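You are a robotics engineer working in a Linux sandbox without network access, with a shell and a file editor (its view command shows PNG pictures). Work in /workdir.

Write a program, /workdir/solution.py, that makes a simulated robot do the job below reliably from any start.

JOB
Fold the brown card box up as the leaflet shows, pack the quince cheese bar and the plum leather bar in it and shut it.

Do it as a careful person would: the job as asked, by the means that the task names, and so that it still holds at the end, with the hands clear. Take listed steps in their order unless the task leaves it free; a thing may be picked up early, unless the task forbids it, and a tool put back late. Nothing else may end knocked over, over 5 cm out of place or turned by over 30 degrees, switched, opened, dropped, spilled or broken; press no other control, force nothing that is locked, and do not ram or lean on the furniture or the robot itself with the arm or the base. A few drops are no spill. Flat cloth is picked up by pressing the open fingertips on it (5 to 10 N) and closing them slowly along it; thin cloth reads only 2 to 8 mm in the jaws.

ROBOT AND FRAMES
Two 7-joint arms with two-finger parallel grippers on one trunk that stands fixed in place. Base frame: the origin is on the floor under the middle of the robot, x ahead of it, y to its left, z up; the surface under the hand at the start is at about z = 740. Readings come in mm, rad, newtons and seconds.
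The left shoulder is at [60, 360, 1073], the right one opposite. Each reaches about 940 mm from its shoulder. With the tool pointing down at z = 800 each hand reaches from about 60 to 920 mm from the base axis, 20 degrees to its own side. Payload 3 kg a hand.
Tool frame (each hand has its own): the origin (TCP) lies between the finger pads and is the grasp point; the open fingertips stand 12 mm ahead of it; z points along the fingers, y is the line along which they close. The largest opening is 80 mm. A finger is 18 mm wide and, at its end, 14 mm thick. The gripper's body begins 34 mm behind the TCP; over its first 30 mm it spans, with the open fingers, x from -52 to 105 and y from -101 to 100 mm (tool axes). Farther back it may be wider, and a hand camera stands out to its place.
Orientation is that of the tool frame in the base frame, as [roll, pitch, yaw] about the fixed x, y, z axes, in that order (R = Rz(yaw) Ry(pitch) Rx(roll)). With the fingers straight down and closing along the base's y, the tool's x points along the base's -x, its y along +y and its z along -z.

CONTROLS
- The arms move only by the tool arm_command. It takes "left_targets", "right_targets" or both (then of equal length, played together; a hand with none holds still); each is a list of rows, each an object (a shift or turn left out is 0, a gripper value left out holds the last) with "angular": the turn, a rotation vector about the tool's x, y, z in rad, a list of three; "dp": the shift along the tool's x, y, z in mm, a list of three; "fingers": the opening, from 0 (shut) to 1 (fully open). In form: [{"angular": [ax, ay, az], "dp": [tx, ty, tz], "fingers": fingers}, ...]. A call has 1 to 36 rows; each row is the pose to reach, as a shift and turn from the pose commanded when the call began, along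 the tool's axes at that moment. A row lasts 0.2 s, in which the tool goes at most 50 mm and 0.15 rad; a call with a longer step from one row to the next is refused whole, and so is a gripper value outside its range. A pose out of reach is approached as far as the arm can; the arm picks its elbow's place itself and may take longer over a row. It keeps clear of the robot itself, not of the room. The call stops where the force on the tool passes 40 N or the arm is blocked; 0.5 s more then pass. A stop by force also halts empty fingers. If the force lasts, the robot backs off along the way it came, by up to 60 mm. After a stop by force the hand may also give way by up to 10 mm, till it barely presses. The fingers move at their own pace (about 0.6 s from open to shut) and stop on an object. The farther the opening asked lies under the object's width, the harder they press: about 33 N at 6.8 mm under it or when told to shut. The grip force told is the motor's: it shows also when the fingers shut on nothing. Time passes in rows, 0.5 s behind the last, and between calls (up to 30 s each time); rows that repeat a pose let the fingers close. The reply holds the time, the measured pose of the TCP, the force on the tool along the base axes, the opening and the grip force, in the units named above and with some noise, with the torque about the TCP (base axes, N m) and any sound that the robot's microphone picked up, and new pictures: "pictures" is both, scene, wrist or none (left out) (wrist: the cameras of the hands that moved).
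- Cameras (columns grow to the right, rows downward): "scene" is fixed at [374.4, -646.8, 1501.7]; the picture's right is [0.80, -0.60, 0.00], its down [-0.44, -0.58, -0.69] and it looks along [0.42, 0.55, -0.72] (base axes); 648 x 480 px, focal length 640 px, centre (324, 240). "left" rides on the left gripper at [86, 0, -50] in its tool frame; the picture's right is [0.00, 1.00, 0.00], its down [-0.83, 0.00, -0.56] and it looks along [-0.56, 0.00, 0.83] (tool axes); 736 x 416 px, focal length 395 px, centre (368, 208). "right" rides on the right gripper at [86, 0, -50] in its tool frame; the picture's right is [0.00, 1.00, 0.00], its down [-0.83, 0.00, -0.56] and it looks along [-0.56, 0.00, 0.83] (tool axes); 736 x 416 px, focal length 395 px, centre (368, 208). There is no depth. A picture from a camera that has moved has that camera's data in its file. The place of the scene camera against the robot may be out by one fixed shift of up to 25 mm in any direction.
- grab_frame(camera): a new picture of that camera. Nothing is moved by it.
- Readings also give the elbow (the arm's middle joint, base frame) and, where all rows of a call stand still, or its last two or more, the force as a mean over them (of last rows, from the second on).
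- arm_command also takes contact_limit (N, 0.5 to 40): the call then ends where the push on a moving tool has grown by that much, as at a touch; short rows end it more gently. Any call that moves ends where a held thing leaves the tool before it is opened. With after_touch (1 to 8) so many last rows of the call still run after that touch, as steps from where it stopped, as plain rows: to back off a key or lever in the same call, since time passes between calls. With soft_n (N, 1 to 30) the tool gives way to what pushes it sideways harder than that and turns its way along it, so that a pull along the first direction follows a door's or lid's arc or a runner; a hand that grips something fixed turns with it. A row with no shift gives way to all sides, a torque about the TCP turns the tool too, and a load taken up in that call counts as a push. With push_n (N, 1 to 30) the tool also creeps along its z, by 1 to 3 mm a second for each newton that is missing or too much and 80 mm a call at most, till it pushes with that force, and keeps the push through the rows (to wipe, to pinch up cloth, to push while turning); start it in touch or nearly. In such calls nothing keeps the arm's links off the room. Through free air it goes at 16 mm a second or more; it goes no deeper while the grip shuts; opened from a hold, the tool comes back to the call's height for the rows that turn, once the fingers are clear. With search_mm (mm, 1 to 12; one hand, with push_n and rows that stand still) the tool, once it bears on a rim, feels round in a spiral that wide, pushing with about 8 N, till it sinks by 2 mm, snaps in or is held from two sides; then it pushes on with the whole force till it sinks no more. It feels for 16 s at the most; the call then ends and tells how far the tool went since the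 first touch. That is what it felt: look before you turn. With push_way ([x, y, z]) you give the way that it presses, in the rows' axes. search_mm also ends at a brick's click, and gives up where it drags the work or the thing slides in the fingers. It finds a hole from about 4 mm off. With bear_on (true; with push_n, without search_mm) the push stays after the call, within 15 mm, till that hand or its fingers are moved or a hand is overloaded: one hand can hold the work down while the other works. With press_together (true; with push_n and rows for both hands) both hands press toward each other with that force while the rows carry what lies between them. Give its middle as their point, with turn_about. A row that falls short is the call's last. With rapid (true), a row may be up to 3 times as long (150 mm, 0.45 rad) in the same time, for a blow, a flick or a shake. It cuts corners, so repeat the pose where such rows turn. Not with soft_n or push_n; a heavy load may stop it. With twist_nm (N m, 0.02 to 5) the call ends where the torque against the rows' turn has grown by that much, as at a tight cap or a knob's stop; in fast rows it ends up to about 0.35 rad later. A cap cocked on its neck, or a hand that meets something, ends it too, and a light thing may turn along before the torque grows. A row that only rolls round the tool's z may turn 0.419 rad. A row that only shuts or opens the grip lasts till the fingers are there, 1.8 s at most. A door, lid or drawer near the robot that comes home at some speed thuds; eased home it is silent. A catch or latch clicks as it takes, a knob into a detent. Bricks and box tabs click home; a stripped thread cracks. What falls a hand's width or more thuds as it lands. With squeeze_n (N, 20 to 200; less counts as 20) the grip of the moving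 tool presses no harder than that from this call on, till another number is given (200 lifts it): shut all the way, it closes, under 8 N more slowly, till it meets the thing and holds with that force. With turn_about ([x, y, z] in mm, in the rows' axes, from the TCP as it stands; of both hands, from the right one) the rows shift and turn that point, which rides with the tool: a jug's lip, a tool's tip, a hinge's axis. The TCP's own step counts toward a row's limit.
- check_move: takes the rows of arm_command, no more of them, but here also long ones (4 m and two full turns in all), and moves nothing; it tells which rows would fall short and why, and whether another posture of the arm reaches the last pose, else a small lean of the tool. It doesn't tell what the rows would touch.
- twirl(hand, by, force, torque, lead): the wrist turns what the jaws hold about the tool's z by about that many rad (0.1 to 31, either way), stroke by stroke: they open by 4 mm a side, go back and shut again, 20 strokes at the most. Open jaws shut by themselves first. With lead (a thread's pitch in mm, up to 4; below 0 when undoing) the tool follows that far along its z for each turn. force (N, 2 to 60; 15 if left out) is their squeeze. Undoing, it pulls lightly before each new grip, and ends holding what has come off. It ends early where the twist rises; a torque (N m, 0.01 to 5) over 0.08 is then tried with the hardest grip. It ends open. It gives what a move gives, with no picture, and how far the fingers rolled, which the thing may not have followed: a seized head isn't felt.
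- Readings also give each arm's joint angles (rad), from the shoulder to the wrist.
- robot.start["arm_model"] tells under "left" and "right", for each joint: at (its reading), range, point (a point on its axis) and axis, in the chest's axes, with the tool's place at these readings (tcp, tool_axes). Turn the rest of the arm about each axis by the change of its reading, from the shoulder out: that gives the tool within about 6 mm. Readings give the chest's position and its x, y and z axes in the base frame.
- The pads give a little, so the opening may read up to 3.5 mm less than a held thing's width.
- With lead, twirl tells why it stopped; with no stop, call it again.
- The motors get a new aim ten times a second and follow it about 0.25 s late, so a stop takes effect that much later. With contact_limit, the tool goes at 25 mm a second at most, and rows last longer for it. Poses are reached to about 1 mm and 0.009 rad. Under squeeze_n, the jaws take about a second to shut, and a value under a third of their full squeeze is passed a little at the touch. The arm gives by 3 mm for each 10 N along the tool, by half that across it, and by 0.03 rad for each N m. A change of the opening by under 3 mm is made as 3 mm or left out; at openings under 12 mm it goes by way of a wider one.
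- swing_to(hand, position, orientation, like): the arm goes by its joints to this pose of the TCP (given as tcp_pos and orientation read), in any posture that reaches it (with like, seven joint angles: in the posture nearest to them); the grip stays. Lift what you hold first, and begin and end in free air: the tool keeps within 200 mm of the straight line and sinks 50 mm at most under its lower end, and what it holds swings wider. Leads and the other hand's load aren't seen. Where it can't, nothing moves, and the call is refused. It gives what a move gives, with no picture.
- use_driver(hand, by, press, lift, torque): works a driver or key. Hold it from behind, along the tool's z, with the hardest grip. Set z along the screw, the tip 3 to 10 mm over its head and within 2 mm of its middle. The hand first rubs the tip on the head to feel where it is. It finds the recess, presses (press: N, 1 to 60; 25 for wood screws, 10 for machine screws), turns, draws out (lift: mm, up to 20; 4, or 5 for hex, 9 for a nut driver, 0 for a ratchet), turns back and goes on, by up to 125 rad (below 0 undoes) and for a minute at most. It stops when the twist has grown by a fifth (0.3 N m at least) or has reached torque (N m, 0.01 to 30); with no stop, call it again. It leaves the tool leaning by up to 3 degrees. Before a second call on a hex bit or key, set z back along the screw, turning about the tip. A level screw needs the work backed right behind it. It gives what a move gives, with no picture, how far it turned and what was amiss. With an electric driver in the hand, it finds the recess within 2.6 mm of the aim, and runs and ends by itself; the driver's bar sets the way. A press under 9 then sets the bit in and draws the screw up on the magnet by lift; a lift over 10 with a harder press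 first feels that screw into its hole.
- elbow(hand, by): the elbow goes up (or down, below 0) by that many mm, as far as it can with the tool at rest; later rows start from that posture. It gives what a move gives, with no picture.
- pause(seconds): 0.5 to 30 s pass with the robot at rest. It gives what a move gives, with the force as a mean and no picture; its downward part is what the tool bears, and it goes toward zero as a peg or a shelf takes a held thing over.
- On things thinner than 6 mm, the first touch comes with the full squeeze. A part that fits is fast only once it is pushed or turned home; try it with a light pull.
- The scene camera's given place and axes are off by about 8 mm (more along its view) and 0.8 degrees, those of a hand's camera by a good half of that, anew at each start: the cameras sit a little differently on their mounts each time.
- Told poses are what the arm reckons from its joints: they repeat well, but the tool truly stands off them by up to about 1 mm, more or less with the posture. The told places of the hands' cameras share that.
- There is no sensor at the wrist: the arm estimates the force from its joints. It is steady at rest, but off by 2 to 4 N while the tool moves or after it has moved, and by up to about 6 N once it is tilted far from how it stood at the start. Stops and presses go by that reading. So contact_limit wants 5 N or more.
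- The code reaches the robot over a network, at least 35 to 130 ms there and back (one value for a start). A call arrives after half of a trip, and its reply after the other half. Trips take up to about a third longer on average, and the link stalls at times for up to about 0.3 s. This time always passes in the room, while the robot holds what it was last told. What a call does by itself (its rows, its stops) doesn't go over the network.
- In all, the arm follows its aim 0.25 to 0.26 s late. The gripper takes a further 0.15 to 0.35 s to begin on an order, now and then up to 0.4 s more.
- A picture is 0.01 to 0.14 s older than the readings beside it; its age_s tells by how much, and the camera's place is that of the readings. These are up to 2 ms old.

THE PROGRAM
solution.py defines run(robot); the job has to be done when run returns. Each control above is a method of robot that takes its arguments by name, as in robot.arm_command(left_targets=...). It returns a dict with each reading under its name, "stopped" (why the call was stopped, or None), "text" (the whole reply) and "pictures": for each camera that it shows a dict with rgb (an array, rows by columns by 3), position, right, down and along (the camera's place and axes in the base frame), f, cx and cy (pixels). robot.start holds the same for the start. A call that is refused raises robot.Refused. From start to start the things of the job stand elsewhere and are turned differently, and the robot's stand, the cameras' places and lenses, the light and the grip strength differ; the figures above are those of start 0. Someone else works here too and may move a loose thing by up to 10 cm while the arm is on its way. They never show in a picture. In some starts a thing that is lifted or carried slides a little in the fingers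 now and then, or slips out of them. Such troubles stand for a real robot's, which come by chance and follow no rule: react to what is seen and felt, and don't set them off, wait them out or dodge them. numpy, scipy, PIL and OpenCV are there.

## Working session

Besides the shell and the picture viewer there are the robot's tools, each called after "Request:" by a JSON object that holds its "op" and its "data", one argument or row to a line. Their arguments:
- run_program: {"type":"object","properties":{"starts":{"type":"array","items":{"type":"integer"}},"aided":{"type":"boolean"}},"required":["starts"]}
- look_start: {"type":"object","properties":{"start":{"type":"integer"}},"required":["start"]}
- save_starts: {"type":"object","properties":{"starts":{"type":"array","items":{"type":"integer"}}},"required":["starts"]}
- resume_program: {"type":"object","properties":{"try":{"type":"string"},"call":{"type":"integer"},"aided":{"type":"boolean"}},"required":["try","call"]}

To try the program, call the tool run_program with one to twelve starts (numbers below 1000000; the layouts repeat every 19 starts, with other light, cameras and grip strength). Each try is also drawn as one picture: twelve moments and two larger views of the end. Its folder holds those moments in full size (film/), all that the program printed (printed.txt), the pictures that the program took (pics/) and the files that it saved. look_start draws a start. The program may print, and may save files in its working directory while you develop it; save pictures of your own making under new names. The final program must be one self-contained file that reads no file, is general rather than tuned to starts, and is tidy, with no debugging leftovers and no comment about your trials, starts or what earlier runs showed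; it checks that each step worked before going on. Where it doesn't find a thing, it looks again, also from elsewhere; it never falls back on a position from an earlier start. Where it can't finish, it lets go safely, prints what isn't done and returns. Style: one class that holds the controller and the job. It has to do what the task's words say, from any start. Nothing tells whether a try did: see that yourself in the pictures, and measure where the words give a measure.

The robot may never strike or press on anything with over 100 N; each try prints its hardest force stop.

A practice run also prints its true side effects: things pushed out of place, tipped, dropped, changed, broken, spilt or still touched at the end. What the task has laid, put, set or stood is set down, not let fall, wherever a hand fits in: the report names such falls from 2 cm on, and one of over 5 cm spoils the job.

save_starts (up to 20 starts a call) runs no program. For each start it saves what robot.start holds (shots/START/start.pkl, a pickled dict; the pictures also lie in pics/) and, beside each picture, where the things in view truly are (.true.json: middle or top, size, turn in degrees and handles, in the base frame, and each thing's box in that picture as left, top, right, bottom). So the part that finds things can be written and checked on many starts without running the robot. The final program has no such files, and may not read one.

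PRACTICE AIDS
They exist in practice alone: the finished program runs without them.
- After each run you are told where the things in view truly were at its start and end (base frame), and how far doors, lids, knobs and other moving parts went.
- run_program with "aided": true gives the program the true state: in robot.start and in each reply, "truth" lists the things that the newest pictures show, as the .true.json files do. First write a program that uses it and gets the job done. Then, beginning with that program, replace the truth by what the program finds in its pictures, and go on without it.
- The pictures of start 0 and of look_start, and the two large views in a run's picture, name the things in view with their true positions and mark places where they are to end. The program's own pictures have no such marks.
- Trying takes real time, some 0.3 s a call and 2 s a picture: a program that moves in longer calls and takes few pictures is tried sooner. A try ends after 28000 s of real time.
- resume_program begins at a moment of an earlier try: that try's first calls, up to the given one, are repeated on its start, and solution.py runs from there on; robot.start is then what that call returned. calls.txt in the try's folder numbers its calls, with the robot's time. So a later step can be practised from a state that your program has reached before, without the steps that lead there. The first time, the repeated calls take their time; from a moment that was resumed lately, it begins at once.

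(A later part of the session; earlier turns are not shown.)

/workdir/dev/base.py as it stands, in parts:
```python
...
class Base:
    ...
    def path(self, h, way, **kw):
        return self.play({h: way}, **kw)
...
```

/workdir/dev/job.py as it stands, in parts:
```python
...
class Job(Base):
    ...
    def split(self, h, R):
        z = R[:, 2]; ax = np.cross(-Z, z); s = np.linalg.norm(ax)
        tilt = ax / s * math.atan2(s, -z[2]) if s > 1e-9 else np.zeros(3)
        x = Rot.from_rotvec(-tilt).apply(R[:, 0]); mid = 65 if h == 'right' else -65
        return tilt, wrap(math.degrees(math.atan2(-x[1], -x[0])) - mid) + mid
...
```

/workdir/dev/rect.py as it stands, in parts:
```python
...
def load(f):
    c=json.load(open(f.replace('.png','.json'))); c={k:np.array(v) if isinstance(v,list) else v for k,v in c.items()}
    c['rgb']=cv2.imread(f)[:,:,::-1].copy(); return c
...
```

View /workdir/pics/end062.png

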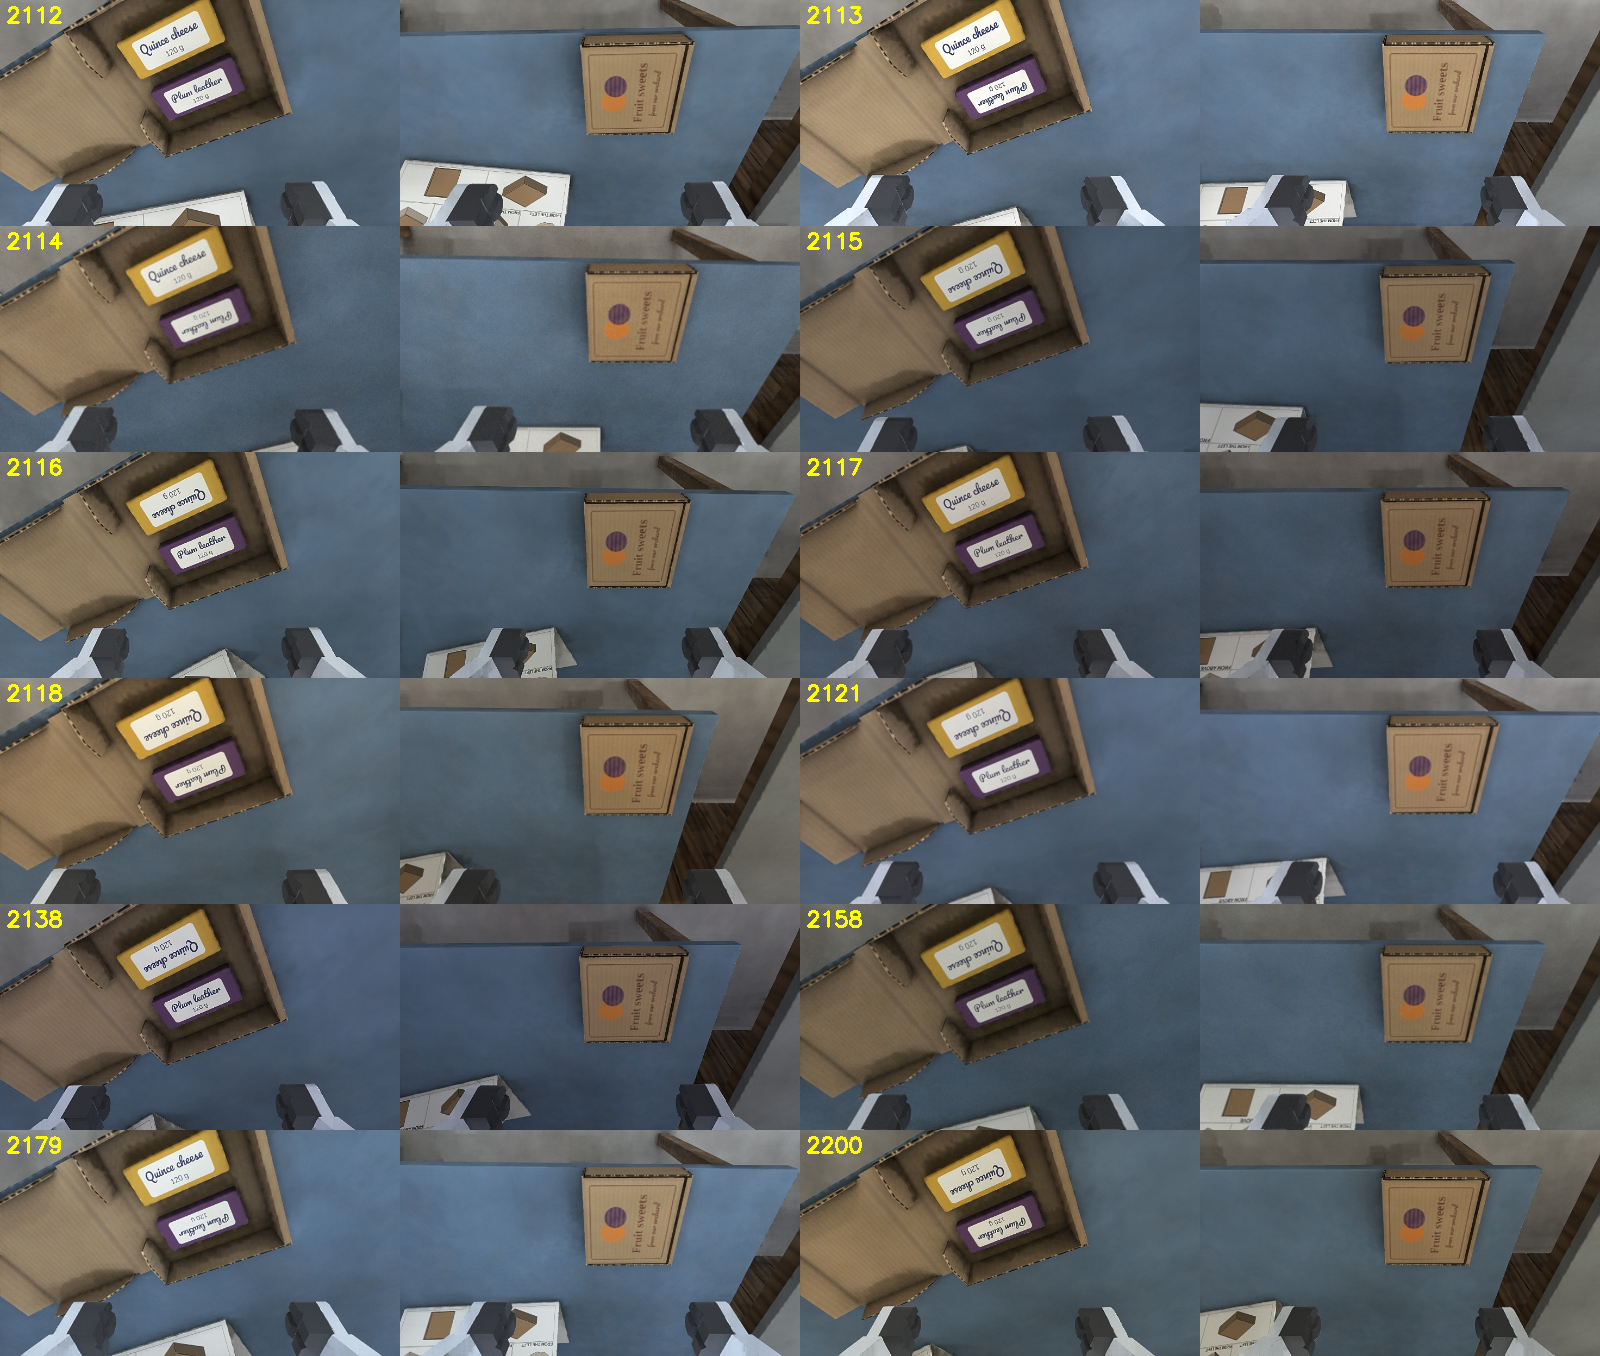

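View /workdir/runs/062_start2121/film.png

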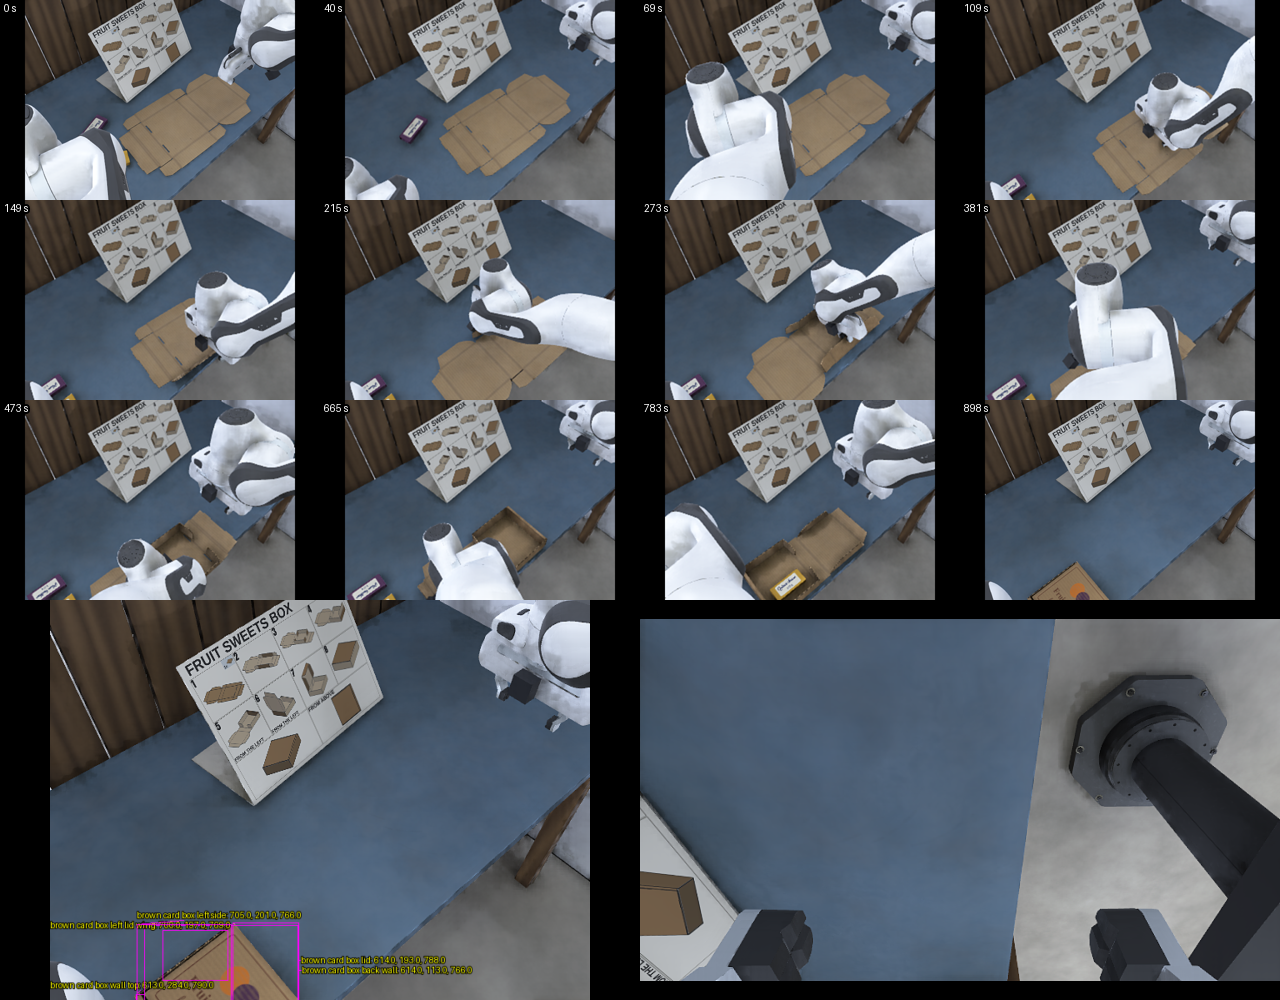

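Request:
{"op": "run_program", "data": {
  "starts": [2294,2296,2297,2298,2299,2300,2301]
}}

```text
start 2294: the program ran to its end; ended at 866 s after 402 calls; force stops 0; side effects: none; picture: runs/063_start2294/film.png
truly, at the start (base frame, mm): brown card box middle [729.0, -227.0, 741.0], turned -179.0 degrees; quince cheese bar middle [818.0, 205.0, 750.0], turned -9.0 degrees; brown card box inside top [729.0, -229.0, 743.0], turned -179.0 degrees; plum leather bar middle [890.0, 91.0, 750.0], turned -19.0 degrees; brown card box right back ear middle [615.0, -339.0, 741.0], turned to 0.0 degrees (shut 90.0, open 0.0); brown card box right side middle [613.0, -229.0, 741.0], turned to 0.0 degrees (shut 90.0, open 0.0); brown card box right lid wing middle [626.0, -448.0, 741.0], turned to 0.0 degrees (shut 90.0, open 0.0); brown card box back wall middle [730.0, -338.0, 741.0], turned to -0.0 degrees (shut 90.0, open 0.0); brown card box right front ear middle [612.0, -116.0, 741.0], turned to -0.0 degrees (shut 90.0, open 0.0); brown card box lid middle [732.0, -443.0, 741.0], turned to 0.0 degrees (shut 90.0, open 0.0); brown card box front wall middle [727.0, -116.0, 741.0], turned to -0.0 degrees (shut 90.0, open 0.0); brown card box wall top middle [727.0, -89.0, 741.0], turned to -0.0 degrees (shut 90.0, open 0.0); brown card box left back ear middle [846.0, -336.0, 741.0], turned to 0.0 degrees (shut 90.0, open 0.0); brown card box inner wall middle [726.0, -62.0, 741.0], turned to 0.0 degrees (shut 90.0, open 0.0); brown card box left side middle [844.0, -225.0, 741.0], turned to 0.0 degrees (shut 90.0, open 0.0); brown card box lid flap middle [733.0, -544.0, 741.0], turned to 0.0 degrees (shut 90.0, open 0.0)
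truly, at the end (base frame, mm): brown card box wall top middle [617.0, 280.0, 790.0], turned to 81.3 degrees (shut 90.0, open 0.0); brown card box front wall middle [617.0, 283.0, 766.0], turned to 89.5 degrees (shut 90.0, open 0.0); brown card box inner wall middle [617.0, 276.0, 767.0], turned to 97.8 degrees (shut 90.0, open 0.0); brown card box lid flap middle [617.0, 272.0, 769.0], turned to 86.6 degrees (shut 90.0, open 0.0); brown card box lid middle [617.0, 189.0, 789.0], turned to 93.0 degrees (shut 90.0, open 0.0); brown card box right lid wing middle [530.0, 193.0, 770.0], turned to 92.6 degrees (shut 90.0, open 0.0); brown card box right side middle [525.0, 197.0, 766.0], turned to 89.3 degrees (shut 90.0, open 0.0); brown card box left lid wing middle [703.0, 192.0, 770.0], turned to 92.2 degrees (shut 90.0, open 0.0); brown card box left side middle [708.0, 196.0, 766.0], turned to 89.3 degrees (shut 90.0, open 0.0); brown card box back wall middle [616.0, 109.0, 766.0], turned to 87.4 degrees (shut 90.0, open 0.0)
truly, parts that move: brown card box right back ear turns from 90 (shut) to 0 (open) degrees: 0 at the start, -31.3 to 146.9 on the way, 89.4 at the end; brown card box right side turns from 90 (shut) to 0 (open) degrees: 0 at the start, 0 to 148.9 on the way, 89.3 at the end; brown card box right lid wing turns from 90 (shut) to 0 (open) degrees: 0 at the start, 0 to 156.5 on the way, 92.6 at the end; brown card box back wall turns from 90 (shut) to 0 (open) degrees: -0 at the start, -1.3 to 90.5 on the way, 87.4 at the end; brown card box right front ear turns from 90 (shut) to 0 (open) degrees: -0 at the start, -30.8 to 146.9 on the way, 89.6 at the end; brown card box lid turns from 90 (shut) to 0 (open) degrees: 0 at the start, -2.3 to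 93 on the way, 93 at the end; brown card box front wall turns from 90 (shut) to 0 (open) degrees: -0 at the start, -1 to 90.7 on the way, 89.5 at the end; brown card box wall top turns from 90 (shut) to 0 (open) degrees: -0 at the start, -0.1 to 97.8 on the way, 81.3 at the end
The box is folded, packed and shut.

start 2296: the program ran to its end; ended at 862 s after 395 calls; force stops 1, the hardest at 40 N; side effects: none; picture: runs/063_start2296/film.png
truly, at the start (base frame, mm): brown card box middle [715.0, -208.0, 741.0], turned 172.0 degrees; quince cheese bar middle [609.0, 120.0, 750.0], turned 79.0 degrees; brown card box inside top [715.0, -210.0, 743.0], turned 172.0 degrees; plum leather bar middle [769.0, 155.0, 750.0], turned 141.0 degrees; brown card box right back ear middle [585.0, -301.0, 741.0], turned to 0.0 degrees (shut 90.0, open 0.0); brown card box right side middle [601.0, -191.0, 741.0], turned to 0.0 degrees (shut 90.0, open 0.0); brown card box right lid wing middle [579.0, -410.0, 741.0], turned to 0.0 degrees (shut 90.0, open 0.0); brown card box right front ear middle [617.0, -80.0, 741.0], turned to -0.0 degrees (shut 90.0, open 0.0); brown card box back wall middle [699.0, -318.0, 741.0], turned to -0.0 degrees (shut 90.0, open 0.0); brown card box lid middle [684.0, -422.0, 741.0], turned to 0.0 degrees (shut 90.0, open 0.0); brown card box front wall middle [731.0, -99.0, 741.0], turned to -0.0 degrees (shut 90.0, open 0.0); brown card box wall top middle [735.0, -71.0, 741.0], turned to -0.0 degrees (shut 90.0, open 0.0); brown card box inner wall middle [739.0, -45.0, 741.0], turned to 0.0 degrees (shut 90.0, open 0.0); brown card box left back ear middle [813.0, -334.0, 741.0], turned to 0.0 degrees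 (shut 90.0, open 0.0); brown card box left side middle [830.0, -225.0, 741.0], turned to 0.0 degrees (shut 90.0, open 0.0); brown card box lid flap middle [669.0, -522.0, 741.0], turned to 0.0 degrees (shut 90.0, open 0.0)
truly, at the end (base frame, mm): brown card box wall top middle [615.0, 282.0, 790.0], turned to 80.6 degrees (shut 90.0, open 0.0); brown card box front wall middle [615.0, 285.0, 766.0], turned to 89.5 degrees (shut 90.0, open 0.0); brown card box inner wall middle [615.0, 278.0, 767.0], turned to 98.5 degrees (shut 90.0, open 0.0); brown card box lid flap middle [615.0, 274.0, 767.0], turned to 86.0 degrees (shut 90.0, open 0.0); brown card box lid middle [614.0, 191.0, 788.0], turned to 93.7 degrees (shut 90.0, open 0.0); brown card box right lid wing middle [528.0, 195.0, 769.0], turned to 91.3 degrees (shut 90.0, open 0.0); brown card box right side middle [523.0, 199.0, 766.0], turned to 89.4 degrees (shut 90.0, open 0.0); brown card box left lid wing middle [701.0, 193.0, 769.0], turned to 92.5 degrees (shut 90.0, open 0.0); brown card box left side middle [706.0, 198.0, 766.0], turned to 89.7 degrees (shut 90.0, open 0.0); brown card box back wall middle [614.0, 111.0, 766.0], turned to 87.4 degrees (shut 90.0, open 0.0)
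truly, parts that move: brown card box right back ear turns from 90 (shut) to 0 (open) degrees: 0 at the start, -35.7 to 146.7 on the way, 89.6 at the end; brown card box right side turns from 90 (shut) to 0 (open) degrees: 0 at the start, 0 to 148.6 on the way, 89.4 at the end; brown card box right lid wing turns from 90 (shut) to 0 (open) degrees: 0 at the start, 0 to 154.5 on the way, 91.3 at the end; brown card box right front ear turns from 90 (shut) to 0 (open) degrees: -0 at the start, -35.7 to 146.8 on the way, 89.6 at the end; brown card box back wall turns from 90 (shut) to 0 (open) degrees: -0 at the start, -0.4 to 90.5 on the way, 87.4 at the end; brown card box lid turns from 90 (shut) to 0 (open) degrees: 0 at the start, -1.7 to 93.7 on the way, 93.7 at the end; brown card box front wall turns from 90 (shut) to 0 (open) degrees: -0 at the start, -2.8 to 90.8 on the way, 89.5 at the end; brown card box wall top turns from 90 (shut) to 0 (open) degrees: -0 at the start, -0 to 97.9 on the way, 80.6 at the end
The box is folded, packed and shut.

start 2297: the program ran to its end; ended at 823 s after 387 calls; force stops 0; side effects: none; picture: runs/063_start2297/film.png
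truly, at the start (base frame, mm): brown card box middle [696.0, -177.0, 741.0], turned 179.0 degrees; quince cheese bar middle [634.0, 200.0, 750.0], turned 52.0 degrees; brown card box inside top [696.0, -179.0, 743.0], turned 179.0 degrees; plum leather bar middle [783.0, 110.0, 750.0], turned 42.0 degrees; brown card box right back ear middle [578.0, -285.0, 741.0], turned to 0.0 degrees (shut 90.0, open 0.0); brown card box right lid wing middle [586.0, -395.0, 741.0], turned to 0.0 degrees (shut 90.0, open 0.0); brown card box right side middle [580.0, -175.0, 741.0], turned to 0.0 degrees (shut 90.0, open 0.0); brown card box back wall middle [694.0, -288.0, 741.0], turned to -0.0 degrees (shut 90.0, open 0.0); brown card box lid middle [692.0, -393.0, 741.0], turned to 0.0 degrees (shut 90.0, open 0.0); brown card box lid flap middle [690.0, -494.0, 741.0], turned to 0.0 degrees (shut 90.0, open 0.0); brown card box right front ear middle [583.0, -63.0, 741.0], turned to -0.0 degrees (shut 90.0, open 0.0); brown card box left lid wing middle [797.0, -399.0, 741.0], turned to 0.0 degrees (shut 90.0, open 0.0); brown card box left back ear middle [809.0, -290.0, 741.0], turned to 0.0 degrees (shut 90.0, open 0.0); brown card box front wall middle [698.0, -66.0, 741.0], turned to -0.0 degrees (shut 90.0, open 0.0); brown card box left side middle [812.0, -180.0, 741.0], turned to 0.0 degrees (shut 90.0, open 0.0); brown card box wall top middle [699.0, -39.0, 741.0], turned to -0.0 degrees (shut 90.0, open 0.0)
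truly, at the end (base frame, mm): brown card box wall top middle [661.0, 282.0, 790.0], turned to 80.5 degrees (shut 90.0, open 0.0); brown card box front wall middle [661.0, 285.0, 766.0], turned to 89.5 degrees (shut 90.0, open 0.0); brown card box inner wall middle [661.0, 278.0, 767.0], turned to 98.6 degrees (shut 90.0, open 0.0); brown card box lid flap middle [661.0, 273.0, 767.0], turned to 86.2 degrees (shut 90.0, open 0.0); brown card box lid middle [662.0, 191.0, 788.0], turned to 93.5 degrees (shut 90.0, open 0.0); brown card box right lid wing middle [576.0, 193.0, 769.0], turned to 92.5 degrees (shut 90.0, open 0.0); brown card box right side middle [570.0, 197.0, 766.0], turned to 89.4 degrees (shut 90.0, open 0.0); brown card box left side middle [754.0, 199.0, 766.0], turned to 89.4 degrees (shut 90.0, open 0.0); brown card box back wall middle [663.0, 110.0, 766.0], turned to 87.4 degrees (shut 90.0, open 0.0)
truly, parts that move: brown card box right back ear turns from 90 (shut) to 0 (open) degrees: 0 at the start, -27.9 to 147.2 on the way, 89.6 at the end; brown card box right lid wing turns from 90 (shut) to 0 (open) degrees: 0 at the start, 0 to 156.7 on the way, 92.5 at the end; brown card box right side turns from 90 (shut) to 0 (open) degrees: 0 at the start, 0 to 147.6 on the way, 89.4 at the end; brown card box back wall turns from 90 (shut) to 0 (open) degrees: -0 at the start, -0.2 to 90.5 on the way, 87.4 at the end; brown card box lid turns from 90 (shut) to 0 (open) degrees: 0 at the start, -2.3 to 93.5 on the way, 93.5 at the end; brown card box lid flap turns from 90 (shut) to 0 (open) degrees: 0 at the start, -0.2 to 105.8 on the way, 86.2 at the end; brown card box right front ear turns from 90 (shut) to 0 (open) degrees: -0 at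 the start, -27.8 to 147 on the way, 89.6 at the end; brown card box left lid wing turns from 90 (shut) to 0 (open) degrees: 0 at the start, 0 to 156.4 on the way, 92.6 at the end
The box is folded, packed and shut.

start 2298: the program ran to its end; ended at 861 s after 387 calls; force stops 0; side effects: none; picture: runs/063_start2298/film.png
truly, at the start (base frame, mm): brown card box middle [664.0, -222.0, 741.0], turned 171.0 degrees; quince cheese bar middle [731.0, 35.0, 750.0], turned 176.0 degrees; brown card box inside top [663.0, -223.0, 743.0], turned 171.0 degrees; plum leather bar middle [650.0, 201.0, 750.0], turned 143.0 degrees; brown card box right back ear middle [532.0, -313.0, 741.0], turned to 0.0 degrees (shut 90.0, open 0.0); brown card box right side middle [549.0, -204.0, 741.0], turned to 0.0 degrees (shut 90.0, open 0.0); brown card box back wall middle [646.0, -331.0, 741.0], turned to -0.0 degrees (shut 90.0, open 0.0); brown card box right lid wing middle [525.0, -422.0, 741.0], turned to 0.0 degrees (shut 90.0, open 0.0); brown card box right front ear middle [567.0, -93.0, 741.0], turned to -0.0 degrees (shut 90.0, open 0.0); brown card box lid middle [630.0, -435.0, 741.0], turned to -0.0 degrees (shut 90.0, open 0.0); brown card box front wall middle [681.0, -112.0, 741.0], turned to -0.0 degrees (shut 90.0, open 0.0); brown card box wall top middle [685.0, -85.0, 741.0], turned to -0.0 degrees (shut 90.0, open 0.0); brown card box left back ear middle [761.0, -348.0, 741.0], turned to 0.0 degrees (shut 90.0, open 0.0); brown card box left side middle [778.0, -240.0, 741.0], turned to 0.0 degrees (shut 90.0, open 0.0); brown card box inner wall middle [689.0, -59.0, 741.0], turned to 0.0 degrees (shut 90.0, open 0.0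); brown card box left lid wing middle [734.0, -455.0, 741.0], turned to 0.0 degrees (shut 90.0, open 0.0)
truly, at the end (base frame, mm): brown card box wall top middle [617.0, 281.0, 790.0], turned to 81.0 degrees (shut 90.0, open 0.0); brown card box front wall middle [617.0, 284.0, 766.0], turned to 89.5 degrees (shut 90.0, open 0.0); brown card box inner wall middle [617.0, 277.0, 767.0], turned to 98.1 degrees (shut 90.0, open 0.0); brown card box lid flap middle [617.0, 272.0, 768.0], turned to 86.4 degrees (shut 90.0, open 0.0); brown card box lid middle [617.0, 190.0, 789.0], turned to 93.3 degrees (shut 90.0, open 0.0); brown card box right lid wing middle [529.0, 193.0, 770.0], turned to 89.0 degrees (shut 90.0, open 0.0); brown card box right side middle [525.0, 198.0, 766.0], turned to 89.3 degrees (shut 90.0, open 0.0); brown card box left side middle [708.0, 197.0, 766.0], turned to 89.6 degrees (shut 90.0, open 0.0); brown card box back wall middle [616.0, 109.0, 766.0], turned to 87.4 degrees (shut 90.0, open 0.0)
truly, parts that move: brown card box right back ear turns from 90 (shut) to 0 (open) degrees: 0 at the start, -25.6 to 146.8 on the way, 89.6 at the end; brown card box right side turns from 90 (shut) to 0 (open) degrees: 0 at the start, 0 to 146.9 on the way, 89.3 at the end; brown card box back wall turns from 90 (shut) to 0 (open) degrees: -0 at the start, -1 to 90.5 on the way, 87.4 at the end; brown card box right lid wing turns from 90 (shut) to 0 (open) degrees: 0 at the start, 0 to 150.6 on the way, 89 at the end; brown card box right front ear turns from 90 (shut) to 0 (open) degrees: -0 at the start, -25.2 to 146.8 on the way, 89.6 at the end; brown card box lid turns from 90 (shut) to 0 (open) degrees: -0 at the start, -2.3 to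 93.3 on the way, 93.3 at the end; brown card box front wall turns from 90 (shut) to 0 (open) degrees: -0 at the start, -2.1 to 90.8 on the way, 89.5 at the end; brown card box wall top turns from 90 (shut) to 0 (open) degrees: -0 at the start, -0.1 to 97.9 on the way, 81 at the end
The box is folded, packed and shut.

start 2299: the program ran to its end; ended at 851 s after 383 calls; force stops 1, the hardest at 40 N; side effects: none; picture: runs/063_start2299/film.png
truly, at the start (base frame, mm): brown card box middle [685.0, -94.0, 741.0], turned -155.0 degrees; quince cheese bar middle [622.0, 224.0, 750.0], turned 64.0 degrees; brown card box inside top [686.0, -95.0, 743.0], turned -155.0 degrees; plum leather bar middle [845.0, 185.0, 750.0], turned 88.0 degrees; brown card box right side middle [581.0, -143.0, 741.0], turned to 0.0 degrees (shut 90.0, open 0.0); brown card box right back ear middle [628.0, -243.0, 741.0], turned to 0.0 degrees (shut 90.0, open 0.0); brown card box right front ear middle [533.0, -41.0, 741.0], turned to -0.0 degrees (shut 90.0, open 0.0); brown card box back wall middle [733.0, -194.0, 741.0], turned to -0.0 degrees (shut 90.0, open 0.0); brown card box front wall middle [638.0, 6.0, 741.0], turned to -0.0 degrees (shut 90.0, open 0.0); brown card box wall top middle [626.0, 31.0, 741.0], turned to -0.0 degrees (shut 90.0, open 0.0); brown card box right lid wing middle [683.0, -337.0, 741.0], turned to 0.0 degrees (shut 90.0, open 0.0); brown card box inner wall middle [615.0, 55.0, 741.0], turned to 0.0 degrees (shut 90.0, open 0.0); brown card box lid middle [778.0, -289.0, 741.0], turned to 0.0 degrees (shut 90.0, open 0.0); brown card box left side middle [790.0, -44.0, 741.0], turned to 0.0 degrees (shut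 90.0, open 0.0); brown card box left back ear middle [837.0, -144.0, 741.0], turned to 0.0 degrees (shut 90.0, open 0.0); brown card box left front ear middle [742.0, 57.0, 741.0], turned to -0.0 degrees (shut 90.0, open 0.0)
truly, at the end (base frame, mm): brown card box wall top middle [608.0, 285.0, 790.0], turned to 82.7 degrees (shut 90.0, open 0.0); brown card box front wall middle [608.0, 288.0, 766.0], turned to 89.4 degrees (shut 90.0, open 0.0); brown card box inner wall middle [608.0, 281.0, 767.0], turned to 96.3 degrees (shut 90.0, open 0.0); brown card box lid flap middle [609.0, 277.0, 769.0], turned to 86.7 degrees (shut 90.0, open 0.0); brown card box lid middle [611.0, 194.0, 789.0], turned to 92.9 degrees (shut 90.0, open 0.0); brown card box right lid wing middle [525.0, 195.0, 770.0], turned to 93.1 degrees (shut 90.0, open 0.0); brown card box right side middle [519.0, 199.0, 766.0], turned to 89.2 degrees (shut 90.0, open 0.0); brown card box left side middle [702.0, 204.0, 766.0], turned to 89.3 degrees (shut 90.0, open 0.0); brown card box back wall middle [613.0, 114.0, 766.0], turned to 87.4 degrees (shut 90.0, open 0.0)
truly, parts that move: brown card box right side turns from 90 (shut) to 0 (open) degrees: 0 at the start, 0 to 147 on the way, 89.2 at the end; brown card box right back ear turns from 90 (shut) to 0 (open) degrees: 0 at the start, -28.5 to 147.2 on the way, 89.4 at the end; brown card box right front ear turns from 90 (shut) to 0 (open) degrees: -0 at the start, -28.6 to 147.4 on the way, 89.6 at the end; brown card box back wall turns from 90 (shut) to 0 (open) degrees: -0 at the start, -0.7 to 90.5 on the way, 87.4 at the end; brown card box front wall turns from 90 (shut) to 0 (open) degrees: -0 at the start, -1.4 to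 90.8 on the way, 89.4 at the end; brown card box wall top turns from 90 (shut) to 0 (open) degrees: -0 at the start, -0.1 to 97.8 on the way, 82.7 at the end; brown card box right lid wing turns from 90 (shut) to 0 (open) degrees: 0 at the start, 0 to 156.9 on the way, 93.1 at the end; brown card box inner wall turns from 90 (shut) to 0 (open) degrees: 0 at the start, 0 to 109.1 on the way, 96.3 at the end
While a side does not stand: the right hand was stopped: stopped in row 7 (right hand): the force on the tool passed its limit at 40 N (the readings are from after the stop); the commanded pose is now the measured one
The box is folded, packed and shut.

start 2300: the program ran to its end; ended at 882 s after 424 calls; force stops 1, the hardest at 40 N; side effects: none; picture: runs/063_start2300/film.png
truly, at the start (base frame, mm): brown card box middle [676.0, -277.0, 741.0], turned 160.0 degrees; quince cheese bar middle [605.0, 43.0, 750.0], turned -126.0 degrees; brown card box inside top [676.0, -278.0, 743.0], turned 160.0 degrees; plum leather bar middle [833.0, 47.0, 750.0], turned 43.0 degrees; brown card box right back ear middle [531.0, -342.0, 741.0], turned to 0.0 degrees (shut 90.0, open 0.0); brown card box right side middle [567.0, -238.0, 741.0], turned to 0.0 degrees (shut 90.0, open 0.0); brown card box right lid wing middle [503.0, -448.0, 741.0], turned to 0.0 degrees (shut 90.0, open 0.0); brown card box back wall middle [639.0, -381.0, 741.0], turned to -0.0 degrees (shut 90.0, open 0.0); brown card box right front ear middle [605.0, -132.0, 741.0], turned to -0.0 degrees (shut 90.0, open 0.0); brown card box lid middle [604.0, -480.0, 741.0], turned to 0.0 degrees (shut 90.0, open 0.0); brown card box front wall middle [714.0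, -172.0, 741.0], turned to -0.0 degrees (shut 90.0, open 0.0); brown card box wall top middle [723.0, -147.0, 741.0], turned to -0.0 degrees (shut 90.0, open 0.0); brown card box inner wall middle [732.0, -121.0, 741.0], turned to 0.0 degrees (shut 90.0, open 0.0); brown card box left back ear middle [748.0, -419.0, 741.0], turned to 0.0 degrees (shut 90.0, open 0.0); brown card box lid flap middle [570.0, -576.0, 741.0], turned to 0.0 degrees (shut 90.0, open 0.0); brown card box left side middle [785.0, -316.0, 741.0], turned to 0.0 degrees (shut 90.0, open 0.0)
truly, at the end (base frame, mm): brown card box wall top middle [618.0, 281.0, 790.0], turned to 80.4 degrees (shut 90.0, open 0.0); brown card box front wall middle [618.0, 284.0, 766.0], turned to 89.5 degrees (shut 90.0, open 0.0); brown card box inner wall middle [618.0, 277.0, 767.0], turned to 98.6 degrees (shut 90.0, open 0.0); brown card box lid flap middle [618.0, 273.0, 768.0], turned to 86.5 degrees (shut 90.0, open 0.0); brown card box lid middle [619.0, 190.0, 789.0], turned to 93.2 degrees (shut 90.0, open 0.0); brown card box right lid wing middle [532.0, 193.0, 770.0], turned to 92.3 degrees (shut 90.0, open 0.0); brown card box right side middle [527.0, 197.0, 766.0], turned to 89.3 degrees (shut 90.0, open 0.0); brown card box left side middle [710.0, 198.0, 766.0], turned to 89.6 degrees (shut 90.0, open 0.0); brown card box back wall middle [619.0, 110.0, 766.0], turned to 87.4 degrees (shut 90.0, open 0.0)
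truly, parts that move: brown card box right back ear turns from 90 (shut) to 0 (open) degrees: 0 at the start, -27.9 to 147.1 on the way, 89.5 at the end; brown card box right side turns from 90 (shut) to 0 (open) degrees: 0 at the start, 0 to 146.4 on the way, 89.3 at the end; brown card box right lid wing turns from 90 (shut) to 0 (open) degrees: 0 at the start, 0 to 155.9 on the way, 92.3 at the end; brown card box back wall turns from 90 (shut) to 0 (open) degrees: -0 at the start, -0.4 to 90.5 on the way, 87.4 at the end; brown card box right front ear turns from 90 (shut) to 0 (open) degrees: -0 at the start, -27.9 to 147.2 on the way, 89.6 at the end; brown card box lid turns from 90 (shut) to 0 (open) degrees: 0 at the start, -2.4 to 93.2 on the way, 93.2 at the end; brown card box front wall turns from 90 (shut) to 0 (open) degrees: -0 at the start, -2.6 to 90.7 on the way, 89.5 at the end; brown card box wall top turns from 90 (shut) to 0 (open) degrees: -0 at the start, -0.1 to 98 on the way, 80.4 at the end
Moving the plum leather bar: the left hand was stopped: stopped in row 7 (left hand): the held thing left the tool; the commanded pose is now the measured one
While a side is not bent: the right hand was stopped: stopped in row 17 (right hand): the force on the tool passed its limit at 40 N (the readings are from after the stop); the commanded pose is now the measured one
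Moving the quince cheese bar: the left hand was stopped: stopped in row 4 (left hand): the held thing left the tool; the commanded pose is now the measured one
The box is folded, packed and shut.

start 2301: the program ran to its end; ended at 875 s after 401 calls; force stops 3, the hardest at 40 N; side effects: none; picture: runs/063_start2301/film.png
truly, at the start (base frame, mm): brown card box middle [647.0, -337.0, 741.0], turned 177.0 degrees; quince cheese bar middle [622.0, -62.0, 750.0], turned 83.0 degrees; brown card box inside top [647.0, -339.0, 743.0], turned 177.0 degrees; plum leather bar middle [744.0, -57.0, 750.0], turned 173.0 degrees; brown card box right back ear middle [526.0, -441.0, 741.0], turned to 0.0 degrees (shut 90.0, open 0.0); brown card box right side middle [532.0, -331.0, 741.0], turned to -0.0 degrees (shut 90.0, open 0.0); brown card box back wall middle [641.0, -448.0, 741.0], turned to -0.0 degrees (shut 90.0, open 0.0); brown card box right lid wing middle [530.0, -551.0, 741.0], turned to 0.0 degrees (shut 90.0, open 0.0); brown card box right front ear middle [538.0, -219.0, 741.0], turned to -0.0 degrees (shut 90.0, open 0.0); brown card box lid middle [636.0, -553.0, 741.0], turned to 0.0 degrees (shut 90.0, open 0.0); brown card box front wall middle [653.0, -227.0, 741.0], turned to -0.0 degrees (shut 90.0, open 0.0); brown card box wall top middle [655.0, -199.0, 741.0], turned to -0.0 degrees (shut 90.0, open 0.0); brown card box left back ear middle [757.0, -454.0, 741.0], turned to 0.0 degrees (shut 90.0, open 0.0); brown card box left side middle [763.0, -344.0, 741.0], turned to 0.0 degrees (shut 90.0, open 0.0); brown card box inner wall middle [656.0, -173.0, 741.0], turned to 0.0 degrees (shut 90.0, open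 0.0); brown card box left lid wing middle [741.0, -562.0, 741.0], turned to 0.0 degrees (shut 90.0, open 0.0)
truly, at the end (base frame, mm): brown card box wall top middle [610.0, 291.0, 790.0], turned to 79.9 degrees (shut 90.0, open 0.0); brown card box front wall middle [610.0, 294.0, 766.0], turned to 89.5 degrees (shut 90.0, open 0.0); brown card box inner wall middle [610.0, 287.0, 767.0], turned to 99.2 degrees (shut 90.0, open 0.0); brown card box lid flap middle [610.0, 283.0, 767.0], turned to 86.3 degrees (shut 90.0, open 0.0); brown card box lid middle [612.0, 200.0, 788.0], turned to 93.4 degrees (shut 90.0, open 0.0); brown card box right lid wing middle [526.0, 201.0, 770.0], turned to 93.1 degrees (shut 90.0, open 0.0); brown card box right side middle [521.0, 205.0, 766.0], turned to 89.3 degrees (shut 90.0, open 0.0); brown card box left side middle [704.0, 210.0, 766.0], turned to 89.4 degrees (shut 90.0, open 0.0); brown card box back wall middle [614.0, 120.0, 766.0], turned to 87.4 degrees (shut 90.0, open 0.0)
truly, parts that move: brown card box right back ear turns from 90 (shut) to 0 (open) degrees: 0 at the start, -27.9 to 146.9 on the way, 89.5 at the end; brown card box right side turns from 90 (shut) to 0 (open) degrees: -0 at the start, -0 to 146.4 on the way, 89.3 at the end; brown card box back wall turns from 90 (shut) to 0 (open) degrees: -0 at the start, -0.9 to 90.5 on the way, 87.4 at the end; brown card box right lid wing turns from 90 (shut) to 0 (open) degrees: 0 at the start, 0 to 157.3 on the way, 93.1 at the end; brown card box right front ear turns from 90 (shut) to 0 (open) degrees: -0 at the start, -27.9 to 147.1 on the way, 89.6 at the end; brown card box lid turns from 90 (shut) to 0 (open) degrees: 0 at the start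, -2.3 to 93.4 on the way, 93.4 at the end; brown card box front wall turns from 90 (shut) to 0 (open) degrees: -0 at the start, -1.3 to 90.7 on the way, 89.5 at the end; brown card box wall top turns from 90 (shut) to 0 (open) degrees: -0 at the start, -0.1 to 98.1 on the way, 79.9 at the end
While a side does not stand: the right hand was stopped: stopped in row 15 (right hand): the force on the tool passed its limit at 40 N (the readings are from after the stop); the commanded pose is now the measured one
While a side does not stand: the right hand was stopped: stopped in row 6 (right hand): the force on the tool passed its limit at 40 N (the readings are from after the stop); the commanded pose is now the measured one
While a side does not stand: the right hand was stopped: stopped in row 25 (right hand): the force on the tool passed its limit at 40 N (the readings are from after the stop); the commanded pose is now the measured one
The box is folded, packed and shut.
```

```bash
cd /workdir && cmp solution.py dev/final_062.py && echo same && wc -l solution.py && ls -d runs/063_start* && ls runs/063_start2294 && ls runs/063_start2294/pics | tail -8
```

```text
same
1174 solution.py
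runs/063_start2294
runs/063_start2296
runs/063_start2297
runs/063_start2298
runs/063_start2299
runs/063_start2300
runs/063_start2301
calls.txt
film
film.png
pics
printed.txt
solution.py
424_left.json
424_left.png
430_right.json
430_right.png
448_left.json
448_left.png
453_left.json
453_left.png
```

```bash
cd /workdir && cat runs/063_start2294/pics/453_left.json; echo; cat > /tmp/m063.py <<'E'
import glob, json, os
from PIL import Image, ImageDraw
runs=sorted(glob.glob('runs/063_start*'))
W,H=490,277
im=Image.new('RGB',(W*4,H*4),'white')
for i,r in enumerate(runs):
    js=sorted(glob.glob(r+'/pics/*_left.json'),key=lambda p:int(os.path.basename(p).split('_')[0]))
    pick=None
    for j in js:
        d=json.load(open(j))
        p=d.get('position') or d.get('pos'); a=d['along']
        if abs(p[2]-1000)<25 and a[0]>.35 and 60<p[1]<200: pick=j
    for k,j in enumerate((pick,js[-1])):
        if j is None: continue
        t=Image.open(j.replace('.json','.png')).convert('RGB').resize((W,H))
        ImageDraw.Draw(t).text((4,4),r[-4:]+' '+os.path.basename(j),fill='red')
        im.paste(t,(((i%2)*2+k)*W,(i//2)*H))
im.save('pics/end063.png')
E
python3 /tmp/m063.py; for r in runs/063_start*; do cmp $r/solution.py solution.py; tail -2 $r/printed.txt; done
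```

```text
{"position": [417.3, 135.6, 1129.6], "right": [0.012, 0.9999, -0.0039], "down": [0.8246, -0.0077, 0.5656], "along": [0.5655, -0.0099, -0.8246], "f": 394.6, "cx": 368.0, "cy": 208.0, "age_s": 0.034}
The box is folded, packed and shut.
The box is folded, packed and shut.
The box is folded, packed and shut.
The box is folded, packed and shut.
While a side does not stand: the right hand was stopped: stopped in row 7 (right hand): the force on the tool passed its limit at 40 N (the readings are from after the stop); the commanded pose is now the measured one
The box is folded, packed and shut.
Moving the quince cheese bar: the left hand was stopped: stopped in row 4 (left hand): the held thing left the tool; the commanded pose is now the measured one
The box is folded, packed and shut.
While a side does not stand: the right hand was stopped: stopped in row 25 (right hand): the force on the tool passed its limit at 40 N (the readings are from after the stop); the commanded pose is now the measured one
The box is folded, packed and shut.
```

View /workdir/pics/end063.png

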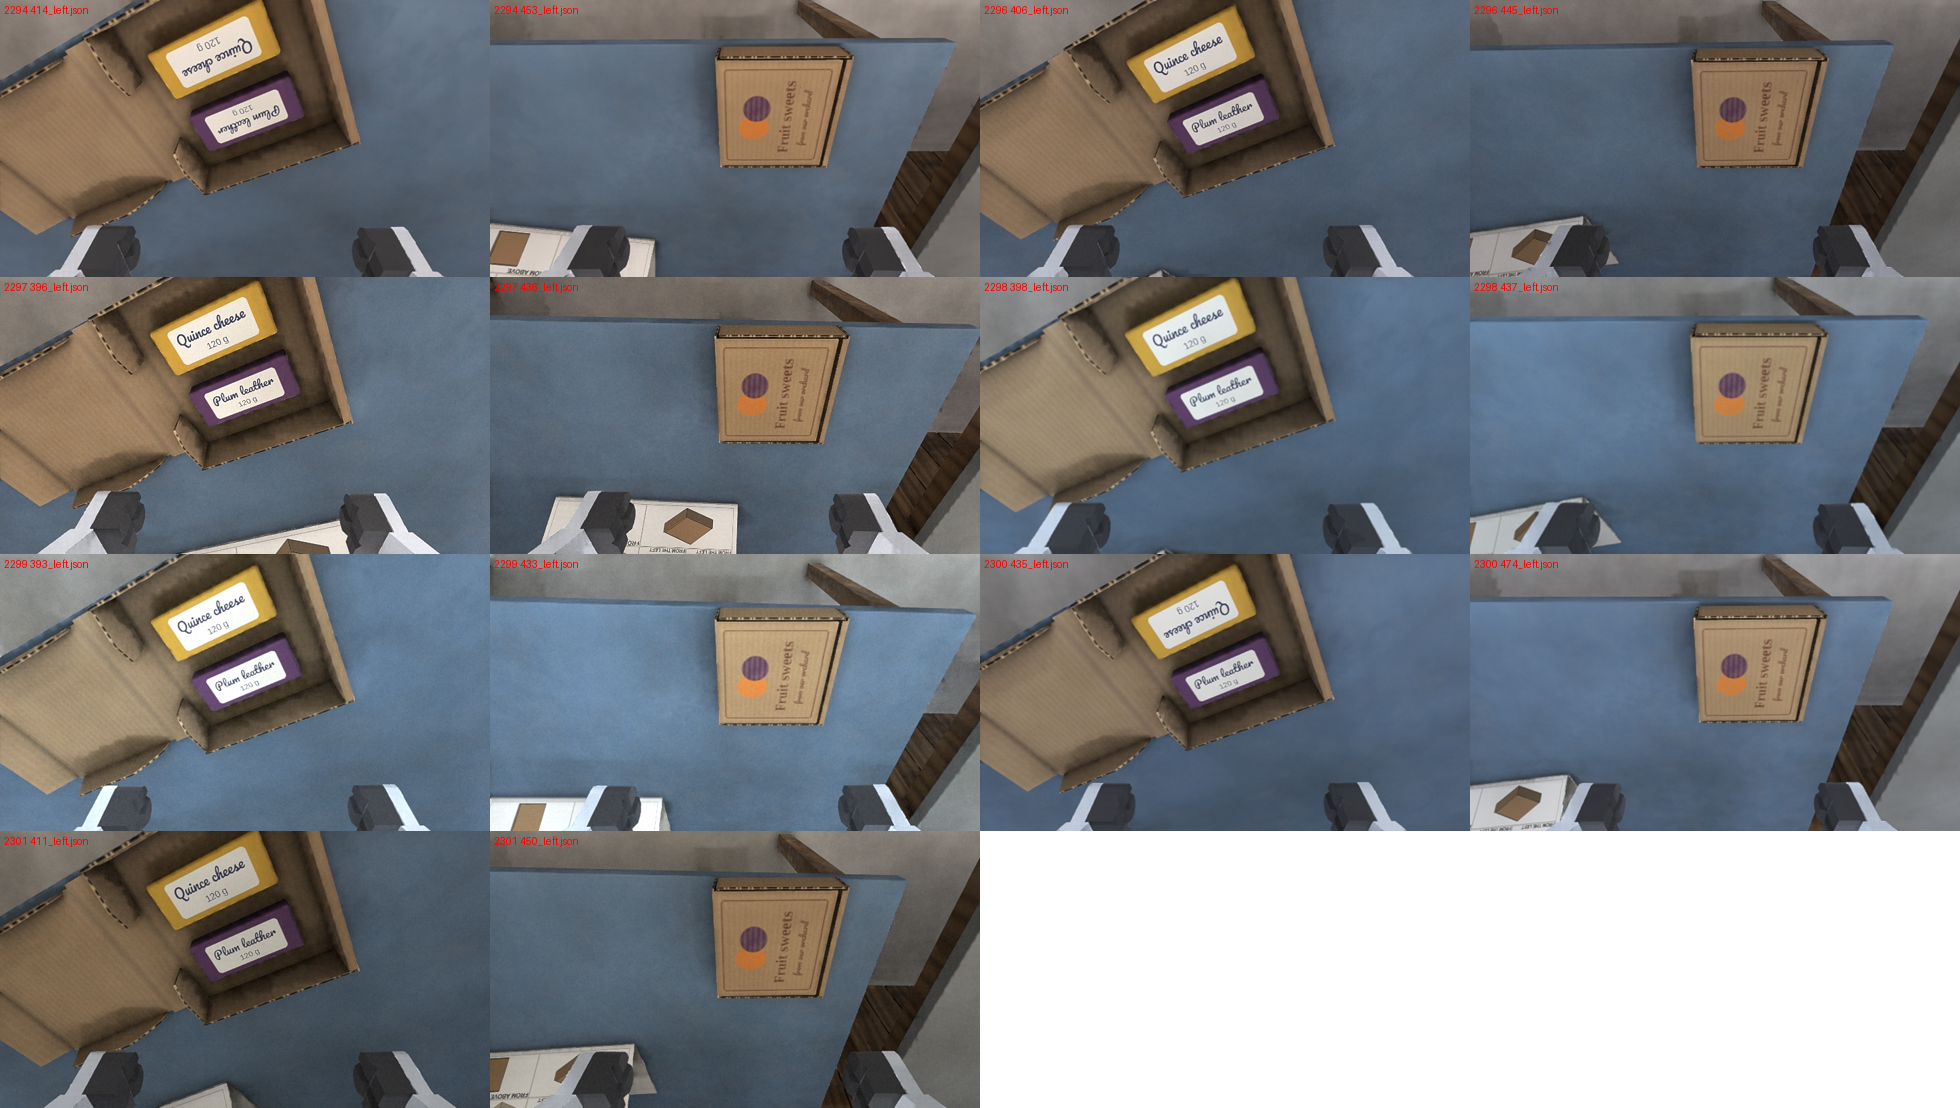

